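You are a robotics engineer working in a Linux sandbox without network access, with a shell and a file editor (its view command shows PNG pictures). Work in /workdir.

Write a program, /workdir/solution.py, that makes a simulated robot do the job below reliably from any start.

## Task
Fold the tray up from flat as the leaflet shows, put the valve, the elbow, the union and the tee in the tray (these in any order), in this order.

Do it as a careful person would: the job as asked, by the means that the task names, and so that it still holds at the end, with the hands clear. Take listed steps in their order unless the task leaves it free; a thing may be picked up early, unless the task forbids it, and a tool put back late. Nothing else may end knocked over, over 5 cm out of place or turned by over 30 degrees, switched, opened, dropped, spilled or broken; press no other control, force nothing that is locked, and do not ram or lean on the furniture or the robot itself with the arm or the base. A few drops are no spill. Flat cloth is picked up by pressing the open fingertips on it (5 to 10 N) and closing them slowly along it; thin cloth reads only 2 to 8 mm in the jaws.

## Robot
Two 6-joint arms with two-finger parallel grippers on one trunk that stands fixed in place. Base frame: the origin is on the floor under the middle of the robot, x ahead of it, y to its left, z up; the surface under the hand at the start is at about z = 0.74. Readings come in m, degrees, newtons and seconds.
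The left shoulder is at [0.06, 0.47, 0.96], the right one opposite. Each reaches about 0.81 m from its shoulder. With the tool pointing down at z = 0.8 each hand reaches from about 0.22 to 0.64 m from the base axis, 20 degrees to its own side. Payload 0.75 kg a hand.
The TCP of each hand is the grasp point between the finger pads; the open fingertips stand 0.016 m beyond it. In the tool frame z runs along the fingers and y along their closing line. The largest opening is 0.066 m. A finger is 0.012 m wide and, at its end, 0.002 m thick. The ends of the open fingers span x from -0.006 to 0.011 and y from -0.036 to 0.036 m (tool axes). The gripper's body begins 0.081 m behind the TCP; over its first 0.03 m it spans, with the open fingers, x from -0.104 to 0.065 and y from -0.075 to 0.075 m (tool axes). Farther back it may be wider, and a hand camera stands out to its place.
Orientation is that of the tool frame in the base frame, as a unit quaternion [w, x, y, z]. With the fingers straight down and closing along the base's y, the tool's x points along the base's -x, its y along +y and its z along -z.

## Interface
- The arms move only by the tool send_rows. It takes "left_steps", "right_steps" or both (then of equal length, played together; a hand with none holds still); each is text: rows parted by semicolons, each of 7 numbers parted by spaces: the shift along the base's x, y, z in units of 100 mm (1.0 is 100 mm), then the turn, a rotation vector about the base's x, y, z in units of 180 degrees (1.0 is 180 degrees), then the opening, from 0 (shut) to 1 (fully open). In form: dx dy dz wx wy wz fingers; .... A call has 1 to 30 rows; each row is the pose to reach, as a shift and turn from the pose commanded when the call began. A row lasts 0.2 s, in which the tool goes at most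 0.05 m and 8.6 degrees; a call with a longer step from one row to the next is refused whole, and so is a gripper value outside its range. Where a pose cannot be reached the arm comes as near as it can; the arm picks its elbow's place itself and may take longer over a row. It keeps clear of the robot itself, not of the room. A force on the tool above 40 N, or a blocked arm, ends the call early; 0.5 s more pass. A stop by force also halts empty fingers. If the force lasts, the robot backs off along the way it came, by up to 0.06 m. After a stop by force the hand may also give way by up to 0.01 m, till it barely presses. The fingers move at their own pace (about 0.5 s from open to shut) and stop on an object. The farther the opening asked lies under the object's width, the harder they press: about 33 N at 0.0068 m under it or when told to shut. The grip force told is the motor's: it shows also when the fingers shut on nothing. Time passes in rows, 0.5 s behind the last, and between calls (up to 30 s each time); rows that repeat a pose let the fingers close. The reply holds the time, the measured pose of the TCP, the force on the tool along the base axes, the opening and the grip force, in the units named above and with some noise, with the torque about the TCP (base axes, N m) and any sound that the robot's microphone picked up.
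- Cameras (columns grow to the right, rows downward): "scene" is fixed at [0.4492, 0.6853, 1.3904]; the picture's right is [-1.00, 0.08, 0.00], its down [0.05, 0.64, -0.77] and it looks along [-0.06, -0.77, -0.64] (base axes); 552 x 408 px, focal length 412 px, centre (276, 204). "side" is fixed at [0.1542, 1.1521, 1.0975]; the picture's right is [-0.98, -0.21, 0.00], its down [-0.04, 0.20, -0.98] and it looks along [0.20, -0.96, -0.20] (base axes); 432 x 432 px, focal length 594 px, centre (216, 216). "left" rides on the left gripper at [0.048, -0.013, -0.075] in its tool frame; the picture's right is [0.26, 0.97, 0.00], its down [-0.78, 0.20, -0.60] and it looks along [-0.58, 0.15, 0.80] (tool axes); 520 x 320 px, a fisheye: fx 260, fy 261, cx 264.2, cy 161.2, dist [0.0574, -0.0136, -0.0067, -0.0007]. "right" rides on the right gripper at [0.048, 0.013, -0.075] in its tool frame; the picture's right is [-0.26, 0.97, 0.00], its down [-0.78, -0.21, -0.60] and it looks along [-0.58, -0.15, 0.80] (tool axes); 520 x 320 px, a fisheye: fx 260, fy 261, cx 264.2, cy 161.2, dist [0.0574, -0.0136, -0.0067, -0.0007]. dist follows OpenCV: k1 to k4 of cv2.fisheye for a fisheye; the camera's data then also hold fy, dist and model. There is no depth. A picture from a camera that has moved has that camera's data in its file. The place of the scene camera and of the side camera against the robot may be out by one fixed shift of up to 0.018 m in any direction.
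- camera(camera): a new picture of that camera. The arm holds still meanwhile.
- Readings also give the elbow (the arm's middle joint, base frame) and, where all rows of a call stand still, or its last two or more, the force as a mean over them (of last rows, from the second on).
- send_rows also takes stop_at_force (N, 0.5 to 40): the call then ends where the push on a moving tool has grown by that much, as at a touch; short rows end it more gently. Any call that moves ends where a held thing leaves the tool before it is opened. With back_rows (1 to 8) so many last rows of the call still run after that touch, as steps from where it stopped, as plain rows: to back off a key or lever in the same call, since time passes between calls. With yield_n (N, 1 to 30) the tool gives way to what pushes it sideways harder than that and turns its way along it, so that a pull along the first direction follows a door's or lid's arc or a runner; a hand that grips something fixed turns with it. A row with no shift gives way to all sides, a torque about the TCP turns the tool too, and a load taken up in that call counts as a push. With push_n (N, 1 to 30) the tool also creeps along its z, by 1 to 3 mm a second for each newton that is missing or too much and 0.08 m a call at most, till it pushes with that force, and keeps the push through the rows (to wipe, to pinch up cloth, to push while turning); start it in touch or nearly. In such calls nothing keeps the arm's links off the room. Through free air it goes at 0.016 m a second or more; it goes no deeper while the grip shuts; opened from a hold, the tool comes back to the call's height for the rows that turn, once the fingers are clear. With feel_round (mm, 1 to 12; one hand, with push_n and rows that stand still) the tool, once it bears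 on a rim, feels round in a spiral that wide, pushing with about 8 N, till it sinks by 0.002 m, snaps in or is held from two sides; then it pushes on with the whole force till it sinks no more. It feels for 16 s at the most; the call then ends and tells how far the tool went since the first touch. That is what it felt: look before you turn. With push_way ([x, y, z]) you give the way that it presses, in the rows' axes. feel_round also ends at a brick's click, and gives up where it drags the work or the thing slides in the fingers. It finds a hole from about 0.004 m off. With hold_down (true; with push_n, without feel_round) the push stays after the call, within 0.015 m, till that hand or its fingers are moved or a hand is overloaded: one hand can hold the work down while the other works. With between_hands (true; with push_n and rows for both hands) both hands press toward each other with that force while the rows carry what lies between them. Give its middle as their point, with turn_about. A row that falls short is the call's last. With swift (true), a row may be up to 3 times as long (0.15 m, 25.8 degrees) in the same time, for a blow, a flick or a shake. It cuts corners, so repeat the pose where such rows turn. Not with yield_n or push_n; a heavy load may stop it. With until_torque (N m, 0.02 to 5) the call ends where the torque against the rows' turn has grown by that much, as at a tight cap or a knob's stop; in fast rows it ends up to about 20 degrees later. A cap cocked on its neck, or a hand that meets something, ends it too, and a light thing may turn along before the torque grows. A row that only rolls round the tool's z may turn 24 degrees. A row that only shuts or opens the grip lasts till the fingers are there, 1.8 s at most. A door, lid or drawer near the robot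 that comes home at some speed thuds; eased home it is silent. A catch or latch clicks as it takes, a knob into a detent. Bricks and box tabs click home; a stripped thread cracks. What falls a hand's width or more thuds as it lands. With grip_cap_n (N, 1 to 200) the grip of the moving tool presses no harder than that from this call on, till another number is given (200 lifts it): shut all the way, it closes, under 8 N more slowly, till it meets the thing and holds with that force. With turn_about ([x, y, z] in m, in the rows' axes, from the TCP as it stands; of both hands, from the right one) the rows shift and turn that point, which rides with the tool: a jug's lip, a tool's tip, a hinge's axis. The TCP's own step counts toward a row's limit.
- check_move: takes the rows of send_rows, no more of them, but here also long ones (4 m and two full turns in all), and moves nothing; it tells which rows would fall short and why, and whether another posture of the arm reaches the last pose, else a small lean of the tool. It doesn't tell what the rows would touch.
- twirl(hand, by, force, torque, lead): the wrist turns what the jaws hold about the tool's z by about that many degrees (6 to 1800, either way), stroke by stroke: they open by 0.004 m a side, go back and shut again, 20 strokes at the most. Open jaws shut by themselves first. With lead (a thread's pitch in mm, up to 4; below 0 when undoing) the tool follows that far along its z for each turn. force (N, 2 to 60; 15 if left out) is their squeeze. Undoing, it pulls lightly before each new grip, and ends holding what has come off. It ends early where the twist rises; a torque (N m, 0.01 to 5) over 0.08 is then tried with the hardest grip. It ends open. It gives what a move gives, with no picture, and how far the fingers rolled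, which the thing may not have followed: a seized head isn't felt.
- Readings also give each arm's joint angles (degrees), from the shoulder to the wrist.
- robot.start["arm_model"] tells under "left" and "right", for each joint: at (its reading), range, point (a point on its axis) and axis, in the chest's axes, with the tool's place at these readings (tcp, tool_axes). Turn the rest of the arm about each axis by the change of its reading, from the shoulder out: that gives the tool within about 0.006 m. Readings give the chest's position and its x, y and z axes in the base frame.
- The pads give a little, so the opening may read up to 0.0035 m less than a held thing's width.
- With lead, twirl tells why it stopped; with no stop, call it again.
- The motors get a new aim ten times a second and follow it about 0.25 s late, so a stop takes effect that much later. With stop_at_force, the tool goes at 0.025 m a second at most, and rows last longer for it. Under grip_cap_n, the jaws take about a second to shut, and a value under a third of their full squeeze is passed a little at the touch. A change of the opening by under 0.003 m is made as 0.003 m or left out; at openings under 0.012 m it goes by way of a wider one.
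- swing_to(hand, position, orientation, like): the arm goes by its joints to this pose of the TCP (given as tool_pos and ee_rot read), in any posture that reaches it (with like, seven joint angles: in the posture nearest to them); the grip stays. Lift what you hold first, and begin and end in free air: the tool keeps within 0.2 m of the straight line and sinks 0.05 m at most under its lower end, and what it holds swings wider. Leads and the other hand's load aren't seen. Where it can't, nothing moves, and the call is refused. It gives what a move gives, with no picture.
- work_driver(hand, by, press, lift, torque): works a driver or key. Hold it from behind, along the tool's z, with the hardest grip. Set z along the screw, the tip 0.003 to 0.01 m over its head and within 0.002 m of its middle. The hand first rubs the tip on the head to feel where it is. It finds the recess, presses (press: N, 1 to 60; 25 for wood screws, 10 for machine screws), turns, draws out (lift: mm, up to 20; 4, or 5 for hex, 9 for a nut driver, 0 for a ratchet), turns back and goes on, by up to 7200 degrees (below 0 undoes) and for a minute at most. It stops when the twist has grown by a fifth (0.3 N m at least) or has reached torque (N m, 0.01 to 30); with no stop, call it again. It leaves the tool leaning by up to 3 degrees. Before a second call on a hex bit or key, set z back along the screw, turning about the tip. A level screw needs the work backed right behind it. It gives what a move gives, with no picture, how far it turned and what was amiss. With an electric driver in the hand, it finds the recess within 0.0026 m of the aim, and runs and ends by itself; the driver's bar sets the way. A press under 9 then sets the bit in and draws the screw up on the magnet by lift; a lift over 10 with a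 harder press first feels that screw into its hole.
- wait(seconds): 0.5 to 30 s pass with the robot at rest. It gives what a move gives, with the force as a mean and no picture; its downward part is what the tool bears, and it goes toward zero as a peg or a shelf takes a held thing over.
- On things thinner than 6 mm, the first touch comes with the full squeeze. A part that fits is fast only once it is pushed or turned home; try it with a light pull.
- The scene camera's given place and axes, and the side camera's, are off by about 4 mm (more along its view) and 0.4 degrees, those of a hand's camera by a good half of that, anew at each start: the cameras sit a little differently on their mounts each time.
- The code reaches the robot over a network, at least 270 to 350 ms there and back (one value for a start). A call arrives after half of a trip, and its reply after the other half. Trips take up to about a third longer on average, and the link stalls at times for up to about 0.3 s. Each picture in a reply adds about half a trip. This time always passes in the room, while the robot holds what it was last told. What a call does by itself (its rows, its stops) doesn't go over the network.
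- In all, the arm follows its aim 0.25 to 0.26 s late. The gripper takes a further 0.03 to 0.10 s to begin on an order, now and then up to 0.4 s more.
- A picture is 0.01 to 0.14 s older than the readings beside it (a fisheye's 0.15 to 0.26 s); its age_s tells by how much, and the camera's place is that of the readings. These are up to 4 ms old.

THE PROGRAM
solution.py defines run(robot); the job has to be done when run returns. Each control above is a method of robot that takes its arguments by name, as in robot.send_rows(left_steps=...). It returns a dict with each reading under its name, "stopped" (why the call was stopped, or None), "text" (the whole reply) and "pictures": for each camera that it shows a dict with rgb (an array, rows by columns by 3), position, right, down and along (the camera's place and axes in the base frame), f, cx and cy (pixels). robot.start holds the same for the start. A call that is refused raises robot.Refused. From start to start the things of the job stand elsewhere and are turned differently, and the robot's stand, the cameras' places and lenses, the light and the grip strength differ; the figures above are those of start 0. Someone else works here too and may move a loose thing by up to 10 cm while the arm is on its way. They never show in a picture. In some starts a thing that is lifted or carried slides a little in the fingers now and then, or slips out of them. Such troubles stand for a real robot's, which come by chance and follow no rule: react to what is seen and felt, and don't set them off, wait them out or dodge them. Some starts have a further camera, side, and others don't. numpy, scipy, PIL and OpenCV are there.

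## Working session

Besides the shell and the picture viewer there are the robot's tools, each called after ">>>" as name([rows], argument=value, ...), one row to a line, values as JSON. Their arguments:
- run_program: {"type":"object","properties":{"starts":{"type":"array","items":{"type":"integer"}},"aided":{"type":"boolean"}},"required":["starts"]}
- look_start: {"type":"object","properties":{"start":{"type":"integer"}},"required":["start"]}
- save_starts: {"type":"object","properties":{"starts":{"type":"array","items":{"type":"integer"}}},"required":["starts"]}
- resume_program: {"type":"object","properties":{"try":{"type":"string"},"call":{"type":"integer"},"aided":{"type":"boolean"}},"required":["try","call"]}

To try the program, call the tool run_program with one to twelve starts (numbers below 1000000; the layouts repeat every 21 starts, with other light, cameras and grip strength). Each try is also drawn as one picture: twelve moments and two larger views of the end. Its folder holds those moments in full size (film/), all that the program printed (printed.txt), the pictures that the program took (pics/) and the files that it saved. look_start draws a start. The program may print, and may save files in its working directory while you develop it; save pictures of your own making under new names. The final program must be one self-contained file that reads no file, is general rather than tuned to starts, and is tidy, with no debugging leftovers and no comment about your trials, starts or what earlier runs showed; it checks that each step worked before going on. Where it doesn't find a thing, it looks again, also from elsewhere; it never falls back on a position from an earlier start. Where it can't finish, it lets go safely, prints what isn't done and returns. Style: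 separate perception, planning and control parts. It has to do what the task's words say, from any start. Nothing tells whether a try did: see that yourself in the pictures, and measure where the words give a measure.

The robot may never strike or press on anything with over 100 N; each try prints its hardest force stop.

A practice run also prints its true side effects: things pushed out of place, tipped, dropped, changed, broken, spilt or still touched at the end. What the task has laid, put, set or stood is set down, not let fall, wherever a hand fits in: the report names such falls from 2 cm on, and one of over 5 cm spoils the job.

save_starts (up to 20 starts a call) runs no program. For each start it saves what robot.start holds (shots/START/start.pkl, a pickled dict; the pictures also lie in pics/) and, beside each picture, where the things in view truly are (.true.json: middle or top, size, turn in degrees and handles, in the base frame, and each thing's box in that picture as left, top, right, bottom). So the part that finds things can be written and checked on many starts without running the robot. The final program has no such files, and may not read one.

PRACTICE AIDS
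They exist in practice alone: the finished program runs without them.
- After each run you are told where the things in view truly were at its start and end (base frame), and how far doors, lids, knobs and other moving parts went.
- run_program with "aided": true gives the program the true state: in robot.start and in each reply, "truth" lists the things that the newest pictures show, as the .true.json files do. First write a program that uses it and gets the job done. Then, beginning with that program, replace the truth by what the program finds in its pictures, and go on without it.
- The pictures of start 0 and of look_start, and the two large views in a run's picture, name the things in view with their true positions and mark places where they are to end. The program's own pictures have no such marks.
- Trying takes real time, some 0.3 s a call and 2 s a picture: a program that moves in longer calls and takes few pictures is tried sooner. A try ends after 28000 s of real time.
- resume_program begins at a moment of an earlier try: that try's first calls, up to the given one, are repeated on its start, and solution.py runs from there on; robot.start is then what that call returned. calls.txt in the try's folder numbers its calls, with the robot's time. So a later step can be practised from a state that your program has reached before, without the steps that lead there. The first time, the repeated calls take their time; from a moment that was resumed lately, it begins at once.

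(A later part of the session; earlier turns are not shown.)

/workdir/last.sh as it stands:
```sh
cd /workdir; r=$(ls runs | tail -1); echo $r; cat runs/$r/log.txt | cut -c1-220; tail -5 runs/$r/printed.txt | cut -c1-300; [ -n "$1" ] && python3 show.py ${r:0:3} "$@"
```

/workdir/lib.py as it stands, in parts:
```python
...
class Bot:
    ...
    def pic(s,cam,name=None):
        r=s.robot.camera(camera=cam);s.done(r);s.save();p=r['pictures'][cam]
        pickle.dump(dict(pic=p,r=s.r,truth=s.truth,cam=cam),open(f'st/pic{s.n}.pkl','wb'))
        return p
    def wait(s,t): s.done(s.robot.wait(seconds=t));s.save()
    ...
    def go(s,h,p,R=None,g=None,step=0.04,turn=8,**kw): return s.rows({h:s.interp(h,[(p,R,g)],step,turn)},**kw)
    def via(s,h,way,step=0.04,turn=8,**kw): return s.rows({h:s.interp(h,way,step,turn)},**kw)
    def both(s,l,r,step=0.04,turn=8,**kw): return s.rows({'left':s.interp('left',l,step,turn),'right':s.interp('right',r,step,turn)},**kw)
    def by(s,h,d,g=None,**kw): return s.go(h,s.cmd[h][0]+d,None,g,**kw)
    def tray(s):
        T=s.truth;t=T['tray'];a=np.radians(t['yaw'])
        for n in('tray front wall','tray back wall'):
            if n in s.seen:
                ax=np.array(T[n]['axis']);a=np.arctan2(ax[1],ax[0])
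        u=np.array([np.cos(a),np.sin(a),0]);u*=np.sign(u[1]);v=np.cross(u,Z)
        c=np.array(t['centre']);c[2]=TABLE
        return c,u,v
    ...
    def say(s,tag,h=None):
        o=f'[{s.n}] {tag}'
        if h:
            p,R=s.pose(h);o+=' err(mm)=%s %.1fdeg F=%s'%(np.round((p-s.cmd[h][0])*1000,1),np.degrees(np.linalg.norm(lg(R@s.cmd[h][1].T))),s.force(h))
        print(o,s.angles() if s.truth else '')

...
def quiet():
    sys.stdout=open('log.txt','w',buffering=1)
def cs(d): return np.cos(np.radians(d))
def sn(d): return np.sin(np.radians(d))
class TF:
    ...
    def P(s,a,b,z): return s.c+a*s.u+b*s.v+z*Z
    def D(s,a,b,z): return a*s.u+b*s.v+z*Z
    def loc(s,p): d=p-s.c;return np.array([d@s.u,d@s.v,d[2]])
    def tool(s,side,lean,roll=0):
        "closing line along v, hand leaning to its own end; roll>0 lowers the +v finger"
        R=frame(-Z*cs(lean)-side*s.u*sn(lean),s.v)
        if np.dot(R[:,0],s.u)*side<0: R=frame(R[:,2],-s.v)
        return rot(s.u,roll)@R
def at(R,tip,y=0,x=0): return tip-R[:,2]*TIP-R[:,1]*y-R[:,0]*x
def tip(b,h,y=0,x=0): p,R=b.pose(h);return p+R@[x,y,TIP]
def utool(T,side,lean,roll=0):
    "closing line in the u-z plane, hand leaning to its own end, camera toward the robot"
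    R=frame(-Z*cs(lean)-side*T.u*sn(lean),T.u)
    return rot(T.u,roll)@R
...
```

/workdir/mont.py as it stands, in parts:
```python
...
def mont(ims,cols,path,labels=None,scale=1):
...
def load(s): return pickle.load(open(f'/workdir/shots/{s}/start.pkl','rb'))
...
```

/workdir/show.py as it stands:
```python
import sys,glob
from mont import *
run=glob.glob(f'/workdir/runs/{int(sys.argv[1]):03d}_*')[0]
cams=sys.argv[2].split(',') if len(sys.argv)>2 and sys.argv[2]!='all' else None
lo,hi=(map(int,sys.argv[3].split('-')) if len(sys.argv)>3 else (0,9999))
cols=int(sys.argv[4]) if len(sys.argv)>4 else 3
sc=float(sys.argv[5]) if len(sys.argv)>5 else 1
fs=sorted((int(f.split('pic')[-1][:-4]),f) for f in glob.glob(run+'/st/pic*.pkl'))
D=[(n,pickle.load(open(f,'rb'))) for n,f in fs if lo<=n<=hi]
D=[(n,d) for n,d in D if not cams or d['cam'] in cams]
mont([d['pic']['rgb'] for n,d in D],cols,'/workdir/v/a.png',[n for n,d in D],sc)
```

View /workdir/v/a.png

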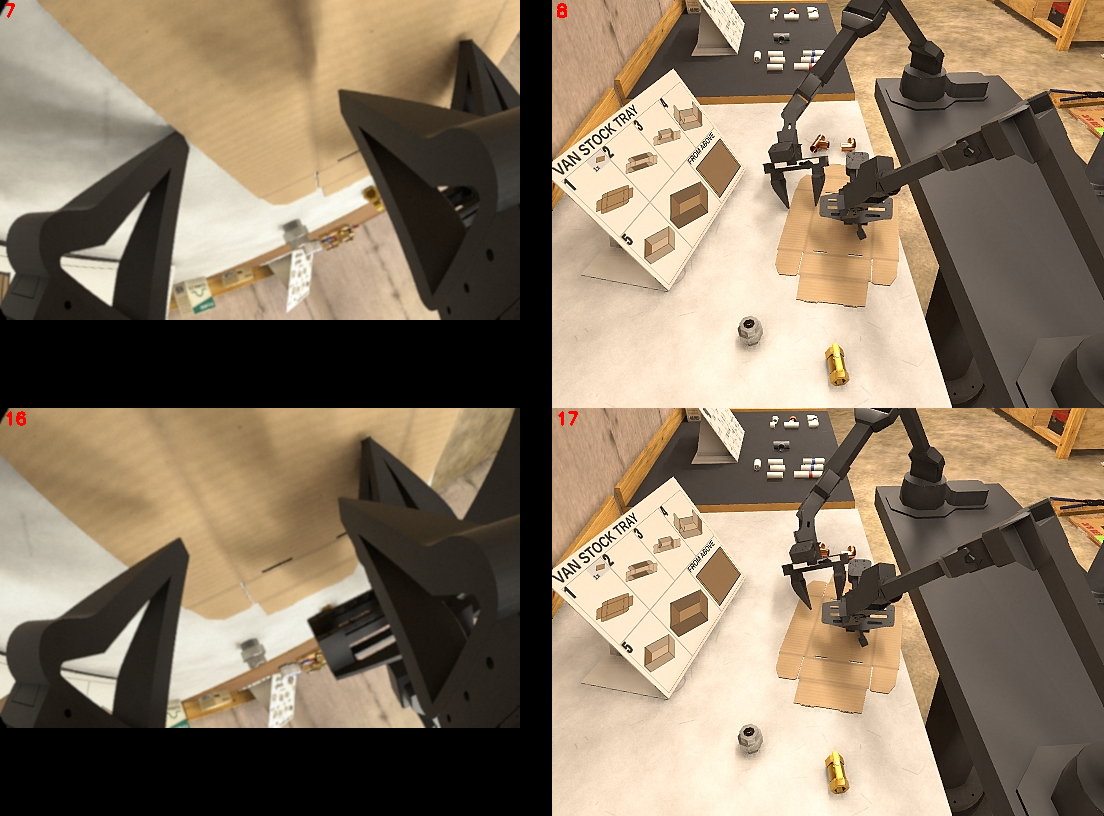

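```bash
cd /workdir; cat > solution.py <<'E'
import sys;sys.path.insert(0,'/workdir')
from lib import *
def run(robot):
    quiet();b=Bot(robot,'/workdir/runs/017_start0/st/6.pkl')
    T=TF(*b.tray());P=T.P;u,v=T.u,T.v
    Rp=b.cmd['right'][1];y=0.033*np.sign(Rp[:,1]@v);u0=-0.02
    b.via('right',[(at(Rp,P(u0,vv,z),y),Rp) for vv,z in [(0.098,0.015),(0.094,0.035),(0.088,0.042)]],step=0.03);b.say('up %s'%T.loc(tip(b,'right',y)),'right')
    for i in range(3):
        b.wait(1);b.say('w %s'%T.loc(tip(b,'right',y)),'right')
    b.by('right',0.04*v+0.02*Z);b.say('off %s'%T.loc(tip(b,'right',y)),'right')
E
```

```text
(no output)
```

>>> resume_program(try="017_start0", call=6, aided=true)

```text
start 0: the program ran to its end; ended at 19 s after 5 calls; force stops 0; side effects: van tray is still touched; picture: runs/018_start0/film.png
truly, at the start (base frame, m): tray middle [0.347, -0.01, 0.741], turned 78.0 degrees; valve middle [0.398, 0.339, 0.763], turned 95.0 degrees; tray inside top [0.344, -0.009, 0.743], turned 78.0 degrees; elbow middle [0.296, -0.331, 0.752], turned -92.0 degrees; union middle [0.54, 0.269, 0.761], turned 174.0 degrees; tee middle [0.375, -0.342, 0.752], turned 66.0 degrees; tray right outer wall middle [0.375, 0.125, 0.741], turned to 0.0 degrees (shut 90.0, open 0.0); tray right wall top middle [0.382, 0.156, 0.741], turned to 0.0 degrees (shut 90.0, open 0.0); tray right back ear middle [0.278, 0.144, 0.741], turned to 0.0 degrees (shut 90.0, open 0.0); tray right inner wall middle [0.388, 0.188, 0.741], turned to 0.0 degrees (shut 90.0, open 0.0); tray back wall middle [0.249, 0.01, 0.741], turned to -0.0 degrees (shut 90.0, open 0.0); tray right front ear middle [0.472, 0.104, 0.741], turned to 0.0 degrees (shut 90.0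, open 0.0); tray front wall middle [0.446, -0.03, 0.741], turned to 0.0 degrees (shut 90.0, open 0.0); tray left outer wall middle [0.32, -0.145, 0.741], turned to 0.0 degrees (shut 90.0, open 0.0); tray left wall top middle [0.313, -0.176, 0.741], turned to 0.0 degrees (shut 90.0, open 0.0); tray left inner wall middle [0.307, -0.208, 0.741], turned to 0.0 degrees (shut 90.0, open 0.0)
truly, at the end (base frame, m): tray middle [0.343, -0.021, 0.741], turned 75.0 degrees; valve middle [0.398, 0.339, 0.763], turned 95.0 degrees; tray inside top [0.339, -0.02, 0.743], turned 75.0 degrees; elbow middle [0.296, -0.331, 0.752], turned -92.0 degrees; union middle [0.54, 0.269, 0.761], turned 174.0 degrees; tee middle [0.375, -0.342, 0.752], turned 66.0 degrees; tray back wall middle [0.245, 0.005, 0.742], turned to 0.0 degrees (shut 90.0, open 0.0); tray front wall middle [0.44, -0.047, 0.742], turned to 0.0 degrees (shut 90.0, open 0.0); tray left outer wall middle [0.307, -0.154, 0.742], turned to 0.0 degrees (shut 90.0, open 0.0); tray left front ear middle [0.403, -0.179, 0.742], turned to 0.0 degrees (shut 90.0, open 0.0); tray right outer wall middle [0.378, 0.112, 0.742], turned to 0.1 degrees (shut 90.0, open 0.0); tray left back ear middle [0.212, -0.128, 0.742], turned to 0.0 degrees (shut 90.0, open 0.0); tray right back ear middle [0.282, 0.137, 0.742], turned to 0.1 degrees (shut 90.0, open 0.0); tray left wall top middle [0.299, -0.185, 0.742], turned to -0.0 degrees (shut 90.0, open 0.0); tray right wall top middle [0.386, 0.143, 0.742], turned to 0.0 degrees (shut 90.0, open 0.0); tray right front ear middle [0.474, 0.086, 0.742], turned to 0.0 degrees (shut 90.0, open 0.0)
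truly, parts that move: tray right outer wall turns from 90 (shut) to 0 (open) degrees: 0 at the start, 0 to 0.1 on the way, 0.1 at the end; tray right wall top turns from 90 (shut) to 0 (open) degrees: 0 at the start, 0 to 0 on the way, 0 at the end; tray right back ear turns from 90 (shut) to 0 (open) degrees: 0 at the start, 0 to 0.1 on the way, 0.1 at the end; tray right inner wall turns from 90 (shut) to 0 (open) degrees: 0 at the start, 0 to 0 on the way, 0 at the end; tray back wall turns from 90 (shut) to 0 (open) degrees: -0 at the start, -0 to -0 on the way, 0 at the end; tray right front ear turns from 90 (shut) to 0 (open) degrees: 0 at the start, 0 to 0 on the way, 0 at the end; tray front wall turns from 90 (shut) to 0 (open) degrees: 0 at the start, 0 to 0 on the way, 0 at the end; tray left outer wall turns from 90 (shut) to 0 (open) degrees: 0 at the start, 0 to 0 on the way, 0 at the end
```

```bash
cd /workdir; ./last.sh
```

```text
018_start0
[7] up [-0.0233  0.0826  0.0309] err(mm)=[ -5.2  -2.4 -10.1] 2.1deg F=[ 2.5  1.9 -3. ]  | [0.343, -0.021, 0.741] y75.0 t0
[8] w [-0.024   0.0819  0.0309] err(mm)=[ -6.   -2.9 -10.1] 2.1deg F=[ 2.83  2.02 -2.03]  | [0.343, -0.021, 0.741] y75.0 t0
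[9] w [-0.0242  0.0819  0.0309] err(mm)=[ -6.   -3.1 -10. ] 2.1deg F=[ 2.87  1.99 -1.58]  | [0.343, -0.021, 0.741] y75.0 t0
[10] w [-0.0244  0.0818  0.0311] err(mm)=[-6.1 -3.2 -9.8] 2.1deg F=[ 2.49  1.82 -1.56]  | [0.343, -0.021, 0.741] y75.0 t0
[11] off [-0.0247  0.122   0.0603] err(mm)=[-6.1 -3.7 -0.8] 1.8deg F=[-2.5 -2.5  1.2]  | [0.343, -0.021, 0.741] y75.0 t0
```

```bash
cd /workdir
cat > solution.py <<'E'
import sys;sys.path.insert(0,'/workdir')
from lib import *
def run(robot):
    quiet();b=Bot(robot)
    T=TF(*b.tray())
    G=TF(np.array([0.42,0,TABLE]),np.array([0,1.,0]),np.array([1.,0,0]))
    def pair(T,z,a=0.135):
        o=[]
        for s in (1,-1):
            R=T.tool(s,20);o.append((at(R,T.P(s*a,0,z)),R,0))
        return o
    l,r=pair(T,0.08);b.both([l],[r])
    l,r=pair(T,-0.008);b.both([l],[r],step=0.02)
    b.say('press %s %s'%(T.loc(tip(b,'left')),T.loc(tip(b,'right'))),'left');b.say('','right')
    l,r=pair(G,-0.008);b.both([l],[r],step=0.01,turn=2)
    b.say('slid %s %s'%(G.loc(tip(b,'left')),G.loc(tip(b,'right'))),'left');b.say('','right')
    l,r=pair(G,0.08);b.both([l],[r],step=0.02);b.say('up')
    T=TF(*b.tray());P=T.P;u,v=T.u,T.v
    Rh=T.tool(1,35);Rp=T.tool(-1,20,-18)
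    y=-0.033*np.sign(Rp[:,1]@v)
    u0=0.0
    b.both([(at(Rh,P(u0+0.01,0.105,0.03)),Rh,0)],[(at(Rp,P(u0-0.02,-0.145,0.04),y),Rp,1)])
    b.say('over %s'%T.loc(tip(b,'left')),'left')
    b.go('left',at(Rh,P(u0+0.012,0.102,-0.018)),step=0.01);b.say('hold %s'%T.loc(tip(b,'left')),'left')
    T=TF(*b.tray());P=T.P
    b.go('right',at(Rp,P(u0,-0.142,-0.005),y),step=0.01);b.say('down %s'%T.loc(tip(b,'right',y)),'right')
    b.go('right',at(Rp,P(u0,-0.112,-0.003),y),step=0.01);b.say('in %s'%T.loc(tip(b,'right',y)),'right')
    b.pic('right');b.pic('scene')
    for a in range(5,41,5):
        r=0.2015-0.018
        b.go('right',at(Rp,P(u0,0.0715-r*cs(a),r*sn(a)),y),step=0.008);b.say('up %s'%T.loc(tip(b,'right',y)),'right')
    b.pic('right');b.pic('scene')
E
```

```text
(no output)
```

>>> run_program(starts=[0], aided=true)

```text
start 0: the program ran to its end; ended at 31 s after 20 calls; force stops 0; side effects: van tray front is still touched; picture: runs/019_start0/film.png
truly, at the start (base frame, m): tray middle [0.347, -0.01, 0.741], turned 78.0 degrees; valve middle [0.398, 0.339, 0.763], turned 95.0 degrees; tray inside top [0.344, -0.009, 0.743], turned 78.0 degrees; elbow middle [0.296, -0.331, 0.752], turned -92.0 degrees; union middle [0.54, 0.269, 0.761], turned 174.0 degrees; tee middle [0.375, -0.342, 0.752], turned 66.0 degrees; tray right outer wall middle [0.375, 0.125, 0.741], turned to 0.0 degrees (shut 90.0, open 0.0); tray right wall top middle [0.382, 0.156, 0.741], turned to 0.0 degrees (shut 90.0, open 0.0); tray right back ear middle [0.278, 0.144, 0.741], turned to 0.0 degrees (shut 90.0, open 0.0); tray right inner wall middle [0.388, 0.188, 0.741], turned to 0.0 degrees (shut 90.0, open 0.0); tray back wall middle [0.249,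 0.01, 0.741], turned to -0.0 degrees (shut 90.0, open 0.0); tray right front ear middle [0.472, 0.104, 0.741], turned to 0.0 degrees (shut 90.0, open 0.0); tray front wall middle [0.446, -0.03, 0.741], turned to 0.0 degrees (shut 90.0, open 0.0); tray left outer wall middle [0.32, -0.145, 0.741], turned to 0.0 degrees (shut 90.0, open 0.0); tray left wall top middle [0.313, -0.176, 0.741], turned to 0.0 degrees (shut 90.0, open 0.0); tray left inner wall middle [0.307, -0.208, 0.741], turned to 0.0 degrees (shut 90.0, open 0.0)
truly, at the end (base frame, m): tray middle [0.412, -0.008, 0.742], turned 85.0 degrees; valve middle [0.398, 0.339, 0.763], turned 95.0 degrees; tray inside top [0.408, -0.008, 0.743], turned 85.0 degrees; elbow middle [0.296, -0.331, 0.752], turned -92.0 degrees; union middle [0.54, 0.269, 0.761], turned 174.0 degrees; tee middle [0.375, -0.342, 0.752], turned 66.0 degrees; tray front wall middle [0.512, -0.017, 0.741], turned to 0.3 degrees (shut 90.0, open 0.0); tray right front ear middle [0.522, 0.12, 0.742], turned to 0.1 degrees (shut 90.0, open 0.0); tray back wall middle [0.311, 0.0, 0.743], turned to 0.1 degrees (shut 90.0, open 0.0); tray right outer wall middle [0.423, 0.129, 0.742], turned to 0.1 degrees (shut 90.0, open 0.0); tray left front ear middle [0.499, -0.153, 0.742], turned to 0.0 degrees (shut 90.0, open 0.0); tray right wall top middle [0.426, 0.161, 0.742], turned to 0.1 degrees (shut 90.0, open 0.0); tray left back ear middle [0.301, -0.137, 0.742], turned to -0.3 degrees (shut 90.0, open 0.0); tray left outer wall middle [0.4, -0.145, 0.742], turned to 0.2 degrees (shut 90.0, open 0.0); tray right back ear middle [0.324, 0.137, 0.743], turned to 0.0 degrees (shut 90.0, open 0.0); tray right inner wall middle [0.428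, 0.193, 0.742], turned to -0.0 degrees (shut 90.0, open 0.0)
truly, parts that move: tray right outer wall turns from 90 (shut) to 0 (open) degrees: 0 at the start, 0 to 0.2 on the way, 0.1 at the end; tray right wall top turns from 90 (shut) to 0 (open) degrees: 0 at the start, 0 to 0.2 on the way, 0.1 at the end; tray right back ear turns from 90 (shut) to 0 (open) degrees: 0 at the start, 0 to 0 on the way, 0 at the end; tray right inner wall turns from 90 (shut) to 0 (open) degrees: 0 at the start, 0 to 0 on the way, -0 at the end; tray back wall turns from 90 (shut) to 0 (open) degrees: -0 at the start, -0 to 4.2 on the way, 0.1 at the end; tray right front ear turns from 90 (shut) to 0 (open) degrees: 0 at the start, 0 to 0.1 on the way, 0.1 at the end; tray front wall turns from 90 (shut) to 0 (open) degrees: 0 at the start, 0 to 14.3 on the way, 0.3 at the end; tray left outer wall turns from 90 (shut) to 0 (open) degrees: 0 at the start, 0 to 0.2 on the way, 0.2 at the end
```

```bash
cd /workdir; rm -f v/a.png; ./last.sh all 0-99 2 1
```

```text
019_start0
[2] press [ 0.1343 -0.002   0.0049] [-0.1354 -0.0025  0.0062] err(mm)=[-1.6 -0.1 12.8] 1.9deg F=[-5.8  7.3 15.9]  | [0.347, -0.01, 0.741] y78.0 t0
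[2]  err(mm)=[-2.1 -0.3 14.1] 2.0deg F=[ -6.7 -10.4  21.9]  | [0.347, -0.01, 0.741] y78.0 t0
[3] slid [ 0.1348 -0.0002  0.0051] [-0.1237 -0.0176  0.006 ] err(mm)=[ 0.1  0.  13. ] 1.5deg F=[-3.8  3.5 12.9]  | [0.405, 0.003, 0.741] y84.0 t0
[3]  err(mm)=[-16.9  11.1  13.9] 2.9deg F=[-13.5  -5.4  22. ]  | [0.405, 0.003, 0.741] y84.0 t0
[4] up  | [0.405, 0.001, 0.742] y84.0 t0
[5] over [0.0154 0.1008 0.0257] err(mm)=[-3.   5.7 -4.3] 2.0deg F=[-4.3  3.2  1.9]  | [0.405, 0.001, 0.742] y84.0 t0
[6] hold [0.0103 0.1057 0.0064] err(mm)=[ 3.8 -1.7 24.1] 2.2deg F=[-5.8  8.9 18.6]  | [0.409, -0.005, 0.742] y84.0 t0
[7] down [-0.0097 -0.1465  0.004 ] err(mm)=[-4.7 -8.4  8.5] 1.9deg F=[ -7.6 -16.3  19.6]  | [0.409, -0.005, 0.742] y84.0 t0
[8] in [-0.0004 -0.1395  0.0039] err(mm)=[-26.3   3.9   6.2] 3.5deg F=[-13.1 -13.5  17.4]  | [0.409, -0.005, 0.742] y84.0 t0
[11] up [-0.0064 -0.1278  0.0038] err(mm)=[-15.9  -3.3 -13.1] 3.2deg F=[-2.4  0.9 -1.3]  | [0.411, -0.008, 0.742] y85.0 t0
[12] up [-0.0078 -0.127   0.0172] err(mm)=[-17.2  -4.5 -15.7] 3.4deg F=[-3.3  0.3 -1.9] b=0 f=4 | [0.412, -0.008, 0.746] y85.0 t4
[13] up [-0.0078 -0.1252  0.032 ] err(mm)=[-18.8  -4.2 -16.5] 3.7deg F=[-4.2 -0.1 -2.4] b=2 f=7 | [0.412, -0.008, 0.751] y85.0 t8
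[14] up [-0.0078 -0.1226  0.045 ] err(mm)=[-20.9  -3.6 -18.9] 4.2deg F=[-3.8 -1.2 -2.4] b=3 f=11 | [0.413, -0.008, 0.755] y85.0 t11
[15] up [-0.0074 -0.1193  0.0587] err(mm)=[-23.5  -2.9 -20. ] 4.5deg F=[-5.9 -2.6 -2.9] b=4 f=14 | [0.414, -0.008, 0.76] y85.0 t15
[16] up [-0.0094 -0.0931  0.077 ] err(mm)=[ -5.4  -7.7 -15.6] 3.1deg F=[ 0.1  0.2 -1.5]  | [0.412, -0.008, 0.742] y85.0 t0
[17] up [-0.0072 -0.087   0.0902] err(mm)=[ -7.7  -5.2 -15.9] 3.1deg F=[-0.6 -0.3 -2. ]  | [0.412, -0.008, 0.742] y85.0 t0
[18] up [-0.0067 -0.0762  0.1019] err(mm)=[ -6.6  -4.9 -16.9] 3.1deg F=[-0.5 -0.7 -2.5]  | [0.412, -0.008, 0.742] y85.0 t0
```

```bash
cd /workdir; cat > solution.py <<'E'
import sys;sys.path.insert(0,'/workdir')
from lib import *
def run(robot):
    quiet();b=Bot(robot,'/workdir/runs/019_start0/st/6.pkl')
    T=TF(*b.tray());P=T.P;u,v=T.u,T.v
    Rp=T.tool(-1,0,-20)
    y=-0.033*np.sign(Rp[:,1]@v)
    u0=0.005
    b.go('right',at(Rp,P(u0,-0.145,0.03),y),Rp);b.say('over %s'%T.loc(tip(b,'right',y)),'right')
    b.go('right',at(Rp,P(u0,-0.138,-0.006),y),step=0.01);b.say('down %s'%T.loc(tip(b,'right',y)),'right')
    b.go('right',at(Rp,P(u0,-0.102,-0.003),y),step=0.01);b.say('in %s'%T.loc(tip(b,'right',y)),'right')
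    b.pic('right');b.pic('scene')
    for a in range(5,41,5):
        r=0.2015-0.026
        b.go('right',at(Rp,P(u0,0.0715-r*cs(a),r*sn(a)),y),step=0.008);b.say('up %s'%T.loc(tip(b,'right',y)),'right')
        if a==15:b.pic('right');b.pic('side')
    b.pic('right');b.pic('scene')
E
```

```text
(no output)
```

>>> resume_program(try="019_start0", call=6, aided=true)

```text
start 0: the program ran to its end; ended at 32 s after 17 calls; force stops 0; side effects: van tray front is still touched; picture: runs/020_start0/film.png
truly, at the start (base frame, m): tray middle [0.347, -0.01, 0.741], turned 78.0 degrees; valve middle [0.398, 0.339, 0.763], turned 95.0 degrees; tray inside top [0.344, -0.009, 0.743], turned 78.0 degrees; elbow middle [0.296, -0.331, 0.752], turned -92.0 degrees; union middle [0.54, 0.269, 0.761], turned 174.0 degrees; tee middle [0.375, -0.342, 0.752], turned 66.0 degrees; tray right outer wall middle [0.375, 0.125, 0.741], turned to 0.0 degrees (shut 90.0, open 0.0); tray right wall top middle [0.382, 0.156, 0.741], turned to 0.0 degrees (shut 90.0, open 0.0); tray right back ear middle [0.278, 0.144, 0.741], turned to 0.0 degrees (shut 90.0, open 0.0); tray right inner wall middle [0.388, 0.188, 0.741], turned to 0.0 degrees (shut 90.0, open 0.0); tray back wall middle [0.249, 0.01, 0.741], turned to -0.0 degrees (shut 90.0, open 0.0); tray right front ear middle [0.472, 0.104, 0.741], turned to 0.0 degrees (shut 90.0, open 0.0); tray front wall middle [0.446, -0.03, 0.741], turned to 0.0 degrees (shut 90.0, open 0.0); tray left outer wall middle [0.32, -0.145, 0.741], turned to 0.0 degrees (shut 90.0, open 0.0); tray left wall top middle [0.313, -0.176, 0.741], turned to 0.0 degrees (shut 90.0, open 0.0); tray left inner wall middle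 [0.307, -0.208, 0.741], turned to 0.0 degrees (shut 90.0, open 0.0)
truly, at the end (base frame, m): tray middle [0.414, -0.009, 0.742], turned 85.0 degrees; valve middle [0.398, 0.339, 0.763], turned 95.0 degrees; tray inside top [0.41, -0.008, 0.743], turned 85.0 degrees; elbow middle [0.296, -0.331, 0.752], turned -92.0 degrees; union middle [0.54, 0.269, 0.761], turned 174.0 degrees; tee middle [0.375, -0.342, 0.752], turned 66.0 degrees; tray front wall middle [0.514, -0.017, 0.741], turned to 0.1 degrees (shut 90.0, open 0.0); tray right front ear middle [0.524, 0.12, 0.742], turned to 0.1 degrees (shut 90.0, open 0.0); tray back wall middle [0.313, -0.001, 0.742], turned to 0.3 degrees (shut 90.0, open 0.0); tray right outer wall middle [0.425, 0.128, 0.742], turned to 0.1 degrees (shut 90.0, open 0.0); tray left front ear middle [0.502, -0.153, 0.742], turned to 0.0 degrees (shut 90.0, open 0.0); tray right wall top middle [0.427, 0.161, 0.742], turned to 0.1 degrees (shut 90.0, open 0.0); tray right back ear middle [0.326, 0.136, 0.742], turned to -0.3 degrees (shut 90.0, open 0.0); tray left outer wall middle [0.403, -0.146, 0.742], turned to 0.1 degrees (shut 90.0, open 0.0); tray left back ear middle [0.304, -0.137, 0.742], turned to -0.3 degrees (shut 90.0, open 0.0); tray right inner wall middle [0.43, 0.192, 0.742], turned to -0.0 degrees (shut 90.0, open 0.0)
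truly, parts that move: tray right outer wall turns from 90 (shut) to 0 (open) degrees: 0 at the start, 0 to 0.2 on the way, 0.1 at the end; tray right wall top turns from 90 (shut) to 0 (open) degrees: 0 at the start, 0 to 0.2 on the way, 0.1 at the end; tray right back ear turns from 90 (shut) to 0 (open) degrees: 0 at the start, -0.3 to 0 on the way, -0.3 at the end; tray right inner wall turns from 90 (shut) to 0 (open) degrees: 0 at the start, 0 to 0 on the way, -0 at the end; tray back wall turns from 90 (shut) to 0 (open) degrees: -0 at the start, -0 to 2.9 on the way, 0.3 at the end; tray right front ear turns from 90 (shut) to 0 (open) degrees: 0 at the start, 0 to 0.1 on the way, 0.1 at the end; tray front wall turns from 90 (shut) to 0 (open) degrees: 0 at the start, 0 to 10.5 on the way, 0.1 at the end; tray left outer wall turns from 90 (shut) to 0 (open) degrees: 0 at the start, 0 to 0.1 on the way, 0.1 at the end
```

```bash
cd /workdir; rm -f v/a.png; ./last.sh all 0-99 2 1
```

```text
020_start0
[7] over [-0.0034 -0.1444  0.0292] err(mm)=[ 0.5 -8.5 -1.5] 1.5deg F=[-0.8 -4.3  1.1]  | [0.409, -0.005, 0.742] y84.0 t0
[8] down [-0.0029 -0.1444  0.0002] err(mm)=[-6.4 -6.7  5.5] 1.9deg F=[ -6.4 -11.4  12.9]  | [0.409, -0.005, 0.742] y84.0 t0
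[9] in [ 0.0065 -0.1281  0.0006] err(mm)=[-24.8   5.    2.7] 2.9deg F=[-9.3 -7.3  7.9]  | [0.41, -0.005, 0.742] y84.0 t0
[12] up [ 0.0019 -0.1253  0.0009] err(mm)=[-21.    0.2 -15.4] 3.0deg F=[-2.9  3.9 -2. ]  | [0.413, -0.008, 0.742] y85.0 t0
[13] up [-0.0004 -0.1237  0.0135] err(mm)=[-21.6  -1.8 -18.1] 3.4deg F=[-2.1  1.5 -2.6] b=0 f=4 | [0.414, -0.009, 0.746] y85.0 t4
[14] up [-0.0004 -0.1225  0.0265] err(mm)=[-23.5  -1.3 -20.2] 3.9deg F=[-4.9 -0.2 -2. ] b=2 f=7 | [0.414, -0.009, 0.75] y85.0 t7
[17] up [-0.0001 -0.1202  0.0404] err(mm)=[-25.7  -0.6 -20.9] 4.2deg F=[-6.3 -1.6 -2.4] b=3 f=10 | [0.415, -0.009, 0.755] y85.0 t11
[18] up [-0.0045 -0.0917  0.0574] err(mm)=[ -4.   -8.4 -17.8] 3.0deg F=[-0.8 -0.1 -1.9]  | [0.414, -0.009, 0.742] y85.0 t0
[19] up [-0.0024 -0.088   0.0705] err(mm)=[ -7.2  -5.7 -18.2] 2.8deg F=[-0.7  0.  -2.2]  | [0.414, -0.009, 0.742] y85.0 t0
[20] up [-0.0015 -0.0792  0.0836] err(mm)=[ -6.4  -4.9 -18.1] 2.9deg F=[-0.3  0.3 -1. ]  | [0.414, -0.009, 0.742] y85.0 t0
[21] up [-0.0014 -0.0695  0.0962] err(mm)=[ -6.1  -4.8 -17.6] 2.8deg F=[-0.3 -0.6 -0.5]  | [0.414, -0.009, 0.742] y85.0 t0
```

```bash
cd /workdir; python3 - <<'E'
from mont import *
ims=[]
for n in (10,15):
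    d=pickle.load(open(f'runs/020_start0/st/pic{n}.pkl','rb'));im=d['pic']['rgb'];ims.append(im)
mont(ims,2,'v/a.png',None,1.8)
E
```

```text
(no output)
```

View /workdir/v/a.png

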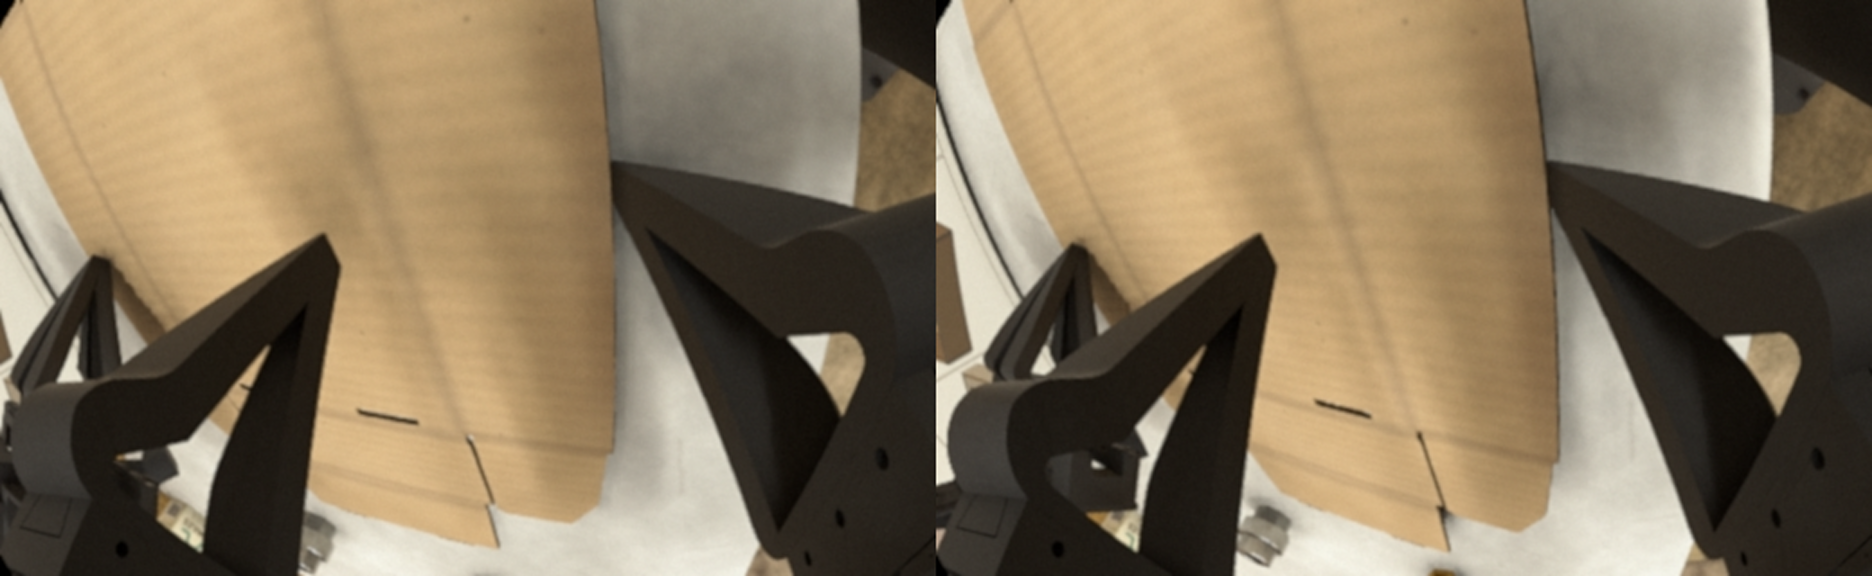

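```bash
cd /workdir
cat > solution.py <<'E'
import sys;sys.path.insert(0,'/workdir')
from lib import *
def run(robot):
    quiet();b=Bot(robot,'/workdir/runs/019_start0/st/6.pkl')
    T=TF(*b.tray());P=T.P;u,v=T.u,T.v
    Rp=T.tool(-1,0,-20)
    y=-0.033*np.sign(Rp[:,1]@v)
    u0=0.005
    b.by('left',T.D(0.004,-0.012,-0.008));b.say('hold %s'%T.loc(tip(b,'left')),'left')
    b.go('right',at(Rp,P(u0,-0.145,0.03),y),Rp);b.say('over %s'%T.loc(tip(b,'right',y)),'right')
    b.go('right',at(Rp,P(u0,-0.138,-0.006),y),step=0.01);b.say('down %s'%T.loc(tip(b,'right',y)),'right')
    b.go('right',at(Rp,P(u0,-0.085,-0.001),y),step=0.01);b.say('in %s'%T.loc(tip(b,'right',y)),'right')
    for a in range(5,46,5):
        r=0.2015
        b.go('right',at(Rp,P(u0,0.0715-r*cs(a)+0.045,r*sn(a)),y),step=0.008);b.say('up %s'%T.loc(tip(b,'right',y)),'right')
    b.pic('right');b.pic('scene')
E
```

```text
(no output)
```

>>> resume_program(try="019_start0", call=6, aided=true)

```text
start 0: the program ran to its end; ended at 34 s after 15 calls; force stops 0; side effects: van tray front is still touched; van tray back is still touched; picture: runs/021_start0/film.png
truly, at the start (base frame, m): tray middle [0.347, -0.01, 0.741], turned 78.0 degrees; valve middle [0.398, 0.339, 0.763], turned 95.0 degrees; tray inside top [0.344, -0.009, 0.743], turned 78.0 degrees; elbow middle [0.296, -0.331, 0.752], turned -92.0 degrees; union middle [0.54, 0.269, 0.761], turned 174.0 degrees; tee middle [0.375, -0.342, 0.752], turned 66.0 degrees; tray right outer wall middle [0.375, 0.125, 0.741], turned to 0.0 degrees (shut 90.0, open 0.0); tray right wall top middle [0.382, 0.156, 0.741], turned to 0.0 degrees (shut 90.0, open 0.0); tray right back ear middle [0.278, 0.144, 0.741],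 turned to 0.0 degrees (shut 90.0, open 0.0); tray right inner wall middle [0.388, 0.188, 0.741], turned to 0.0 degrees (shut 90.0, open 0.0); tray back wall middle [0.249, 0.01, 0.741], turned to -0.0 degrees (shut 90.0, open 0.0); tray right front ear middle [0.472, 0.104, 0.741], turned to 0.0 degrees (shut 90.0, open 0.0); tray front wall middle [0.446, -0.03, 0.741], turned to 0.0 degrees (shut 90.0, open 0.0); tray left outer wall middle [0.32, -0.145, 0.741], turned to 0.0 degrees (shut 90.0, open 0.0); tray left wall top middle [0.313, -0.176, 0.741], turned to 0.0 degrees (shut 90.0, open 0.0); tray left inner wall middle [0.307, -0.208, 0.741], turned to 0.0 degrees (shut 90.0, open 0.0)
truly, at the end (base frame, m): tray middle [0.435, 0.0, 0.792], turned 83.0 degrees; valve middle [0.398, 0.339, 0.763], turned 95.0 degrees; tray inside top [0.434, 0.0, 0.796], turned 83.0 degrees; elbow middle [0.296, -0.331, 0.752], turned -92.0 degrees; union middle [0.54, 0.269, 0.761], turned 174.0 degrees; tee middle [0.375, -0.342, 0.752], turned 66.0 degrees; tray front wall middle [0.515, -0.01, 0.742], turned to 43.9 degrees (shut 90.0, open 0.0); tray back wall middle [0.367, 0.009, 0.865], turned to 7.0 degrees (shut 90.0, open 0.0); tray right front ear middle [0.531, 0.126, 0.742], turned to 0.1 degrees (shut 90.0, open 0.0); tray right back ear middle [0.385, 0.145, 0.864], turned to 0.0 degrees (shut 90.0, open 0.0); tray right outer wall middle [0.453, 0.136, 0.792], turned to 0.7 degrees (shut 90.0, open 0.0); tray left back ear middle [0.35, -0.127, 0.864], turned to 0.0 degrees (shut 90.0, open 0.0); tray left front ear middle [0.496, -0.146, 0.742], turned to 0.0 degrees (shut 90.0, open 0.0); tray right wall top middle [0.458, 0.168, 0.792], turned to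 0.2 degrees (shut 90.0, open 0.0); tray left outer wall middle [0.418, -0.137, 0.792], turned to 0.7 degrees (shut 90.0, open 0.0); tray right inner wall middle [0.462, 0.2, 0.793], turned to -0.0 degrees (shut 90.0, open 0.0)
truly, parts that move: tray right outer wall turns from 90 (shut) to 0 (open) degrees: 0 at the start, 0 to 0.7 on the way, 0.7 at the end; tray right wall top turns from 90 (shut) to 0 (open) degrees: 0 at the start, 0 to 0.2 on the way, 0.2 at the end; tray right back ear turns from 90 (shut) to 0 (open) degrees: 0 at the start, 0 to 0 on the way, 0 at the end; tray right inner wall turns from 90 (shut) to 0 (open) degrees: 0 at the start, 0 to 0 on the way, -0 at the end; tray back wall turns from 90 (shut) to 0 (open) degrees: -0 at the start, -0 to 7 on the way, 7 at the end; tray right front ear turns from 90 (shut) to 0 (open) degrees: 0 at the start, 0 to 0.1 on the way, 0.1 at the end; tray front wall turns from 90 (shut) to 0 (open) degrees: 0 at the start, 0 to 43.9 on the way, 43.9 at the end; tray left outer wall turns from 90 (shut) to 0 (open) degrees: 0 at the start, 0 to 0.7 on the way, 0.7 at the end
```

```bash
cd /workdir; rm -f v/a.png; ./last.sh all 0-99 2 1
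```

```text
021_start0
[7] hold [0.0153 0.1013 0.007 ] err(mm)=[14.9 -6.7 32.5] 3.4deg F=[ 7.2 -5.5 14.1]  | [0.409, -0.005, 0.742] y84.0 t0
[8] over [-0.0031 -0.1451  0.0294] err(mm)=[-0.2 -8.3 -1.3] 1.6deg F=[-0.7 -3.1  0.4]  | [0.409, -0.005, 0.742] y84.0 t0
[9] down [-0.0025 -0.145   0.0005] err(mm)=[-6.9 -6.2  5.7] 2.0deg F=[ -6.1 -12.   11.3]  | [0.409, -0.005, 0.742] y84.0 t0
[10] in [ 0.0077 -0.1284  0.0005] err(mm)=[-41.5   8.8   0.2] 4.6deg F=[-13.3  -9.1   6.9]  | [0.41, -0.004, 0.742] y84.0 t0
[11] up [ 0.0061 -0.1273  0.0029] err(mm)=[-41.1   7.4 -16.2] 4.8deg F=[-9.   0.6 -1.7] f=1 | [0.411, -0.004, 0.742] y84.0 t1
[12] up [ 0.0057 -0.1263  0.0159] err(mm)=[-42.3   7.4 -20.8] 5.2deg F=[-9.7  1.4 -1.6] b=1 f=4 | [0.412, -0.004, 0.747] y85.0 t4
[13] up [ 0.0057 -0.1243  0.0323] err(mm)=[-44.    7.7 -21.7] 5.6deg F=[-10.2   0.4  -1.3] b=3 f=8 | [0.413, -0.004, 0.752] y85.0 t8
[14] up [ 0.007  -0.1208  0.0478] err(mm)=[-45.6   9.4 -22.9] 5.8deg F=[-11.9  -2.   -0.1] b=5 f=12 | [0.414, -0.004, 0.757] y84.0 t12
[15] up [ 0.0088 -0.1149  0.0658] err(mm)=[-46.2  11.2 -21.3] 5.9deg F=[-12.   -3.3   0.3] b=6 f=17 | [0.416, -0.003, 0.763] y84.0 t17
[16] up [ 0.0116 -0.1079  0.0826] err(mm)=[-47.   14.2 -20.1] 6.1deg F=[-11.8  -2.7   1.1] b=7 f=22 | [0.419, -0.001, 0.769] y84.0 t22
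[17] up [ 0.0137 -0.0981  0.1006] err(mm)=[-46.5  16.2 -16.9] 6.0deg F=[-13.5  -3.4   3.1] b=7 f=28 | [0.423, 0.0, 0.775] y83.0 t28
[18] up [ 0.0151 -0.0859  0.1188] err(mm)=[-44.9  17.2 -12.4] 5.7deg F=[-12.7  -4.6   5.1] b=7 f=34 | [0.427, 0.0, 0.782] y83.0 t34
[19] up [ 0.016  -0.0636  0.1446] err(mm)=[-34.9  16.4   0.8] 4.7deg F=[-12.4  -7.5   6.9] LO=1 RO=1 b=7 f=43 | [0.435, 0.0, 0.791] y83.0 t44
```

```bash
cd /workdir
cat > solution.py <<'E'
import sys;sys.path.insert(0,'/workdir')
from lib import *
def run(robot):
    quiet();b=Bot(robot,'/workdir/runs/021_start0/st/19.pkl')
    d=pickle.load(open('/workdir/runs/021_start0/st/6.pkl','rb')) if 0 else None
    a=np.radians(84);u=np.array([np.cos(a),np.sin(a),0]);T=TF(np.array([0.41,-0.005,TABLE]),u,np.cross(u,Z));P=T.P;u,v=T.u,T.v
    Rp=b.cmd['right'][1];y=-0.033*np.sign(Rp[:,1]@v);u0=0.005;r=0.2015
    for a,pre in [(38,0.035),(32,0.02),(27,0.0),(24,-0.03)]:
        b.go('right',at(Rp,P(u0,0.0715-r*cs(a)+pre,r*sn(a)),y),step=0.008);b.say('dn %s'%T.loc(tip(b,'right',y)),'right')
    b.by('left',T.D(0,0.01,0.06),step=0.006);b.say('let go','left')
    b.pic('scene');b.pic('side')
    T=TF(*b.tray());P=T.P;u,v=T.u,T.v
    Rh=utool(T,-1,30);Rp=T.tool(1,30,12);y=0.033*np.sign(Rp[:,1]@v);u0=0.02
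    b.both([(at(Rp,P(u0,0.15,0.07),y),Rp,1)],[(at(Rh,P(-0.02,-0.03,0.09)),Rh,0),(at(Rh,P(-0.02,-0.01,0.03)),Rh,0)])
    b.say('over %s'%T.loc(tip(b,'right')),'right')
    b.go('right',at(Rh,P(-0.03,-0.01,-0.022)),step=0.01);b.say('hold %s'%T.loc(tip(b,'right')),'right')
    T=TF(*b.tray());P=T.P;u,v=T.u,T.v
    b.go('left',at(Rp,P(u0,0.145,0.008),y),step=0.02);b.say('down %s'%T.loc(tip(b,'left',y)),'left')
    for vv,z in [(0.12,0.01),(0.10,0.02),(0.085,0.03),(0.07,0.04),(0.055,0.045),(0.04,0.045),(0.025,0.045)]:
        b.go('left',at(Rp,P(u0,vv,z),y),step=0.008);b.say('push %s'%T.loc(tip(b,'left',y)),'left')
    b.pic('scene');b.pic('side');b.pic('left');b.pic('right')
    b.by('left',0.07*v,step=0.015);b.say('off','left')
    b.wait(5);b.say('wait')
E
```

```text
(no output)
```

>>> resume_program(try="021_start0", call=19, aided=true)

```text
start 0: the program ran to its end; ended at 68 s after 23 calls; force stops 0; side effects: none; picture: runs/022_start0/film.png
truly, at the start (base frame, m): tray middle [0.347, -0.01, 0.741], turned 78.0 degrees; valve middle [0.398, 0.339, 0.763], turned 95.0 degrees; tray inside top [0.344, -0.009, 0.743], turned 78.0 degrees; elbow middle [0.296, -0.331, 0.752], turned -92.0 degrees; union middle [0.54, 0.269, 0.761], turned 174.0 degrees; tee middle [0.375, -0.342, 0.752], turned 66.0 degrees; tray right outer wall middle [0.375, 0.125, 0.741], turned to 0.0 degrees (shut 90.0, open 0.0); tray right wall top middle [0.382, 0.156, 0.741], turned to 0.0 degrees (shut 90.0, open 0.0); tray right back ear middle [0.278, 0.144, 0.741], turned to 0.0 degrees (shut 90.0, open 0.0); tray right inner wall middle [0.388, 0.188, 0.741], turned to 0.0 degrees (shut 90.0, open 0.0); tray back wall middle [0.249, 0.01,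 0.741], turned to -0.0 degrees (shut 90.0, open 0.0); tray right front ear middle [0.472, 0.104, 0.741], turned to 0.0 degrees (shut 90.0, open 0.0); tray front wall middle [0.446, -0.03, 0.741], turned to 0.0 degrees (shut 90.0, open 0.0); tray left outer wall middle [0.32, -0.145, 0.741], turned to 0.0 degrees (shut 90.0, open 0.0); tray left wall top middle [0.313, -0.176, 0.741], turned to 0.0 degrees (shut 90.0, open 0.0); tray left inner wall middle [0.307, -0.208, 0.741], turned to 0.0 degrees (shut 90.0, open 0.0)
truly, at the end (base frame, m): tray middle [0.411, 0.023, 0.741], turned 75.0 degrees; valve middle [0.398, 0.339, 0.763], turned 95.0 degrees; tray inside top [0.407, 0.024, 0.743], turned 75.0 degrees; elbow middle [0.296, -0.331, 0.752], turned -92.0 degrees; union middle [0.54, 0.269, 0.761], turned 174.0 degrees; tee middle [0.375, -0.342, 0.752], turned 66.0 degrees; tray back wall middle [0.314, 0.049, 0.742], turned to 0.9 degrees (shut 90.0, open 0.0); tray left back ear middle [0.28, -0.084, 0.742], turned to -0.0 degrees (shut 90.0, open 0.0); tray front wall middle [0.507, -0.003, 0.748], turned to 13.5 degrees (shut 90.0, open 0.0); tray left outer wall middle [0.375, -0.11, 0.742], turned to 0.5 degrees (shut 90.0, open 0.0); tray right front ear middle [0.542, 0.13, 0.748], turned to 0.1 degrees (shut 90.0, open 0.0); tray right outer wall middle [0.447, 0.156, 0.742], turned to 0.5 degrees (shut 90.0, open 0.0); tray left wall top middle [0.367, -0.141, 0.742], turned to 0.3 degrees (shut 90.0, open 0.0); tray right wall top middle [0.455, 0.187, 0.742], turned to 0.2 degrees (shut 90.0, open 0.0); tray left front ear middle [0.471, -0.135, 0.748], turned to 0.0 degrees (shut 90.0, open 0.0); tray left inner wall middle [0.359, -0.172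, 0.743], turned to 0.0 degrees (shut 90.0, open 0.0)
truly, parts that move: tray right outer wall turns from 90 (shut) to 0 (open) degrees: 0 at the start, 0 to 1.2 on the way, 0.5 at the end; tray right wall top turns from 90 (shut) to 0 (open) degrees: 0 at the start, 0 to 0.2 on the way, 0.2 at the end; tray right back ear turns from 90 (shut) to 0 (open) degrees: 0 at the start, 0 to 0 on the way, -0 at the end; tray right inner wall turns from 90 (shut) to 0 (open) degrees: 0 at the start, 0 to 0 on the way, -0 at the end; tray back wall turns from 90 (shut) to 0 (open) degrees: -0 at the start, -0 to 7 on the way, 0.9 at the end; tray right front ear turns from 90 (shut) to 0 (open) degrees: 0 at the start, 0 to 0.1 on the way, 0.1 at the end; tray front wall turns from 90 (shut) to 0 (open) degrees: 0 at the start, 0 to 43.2 on the way, 13.5 at the end; tray left outer wall turns from 90 (shut) to 0 (open) degrees: 0 at the start, 0 to 1.1 on the way, 0.5 at the end
```

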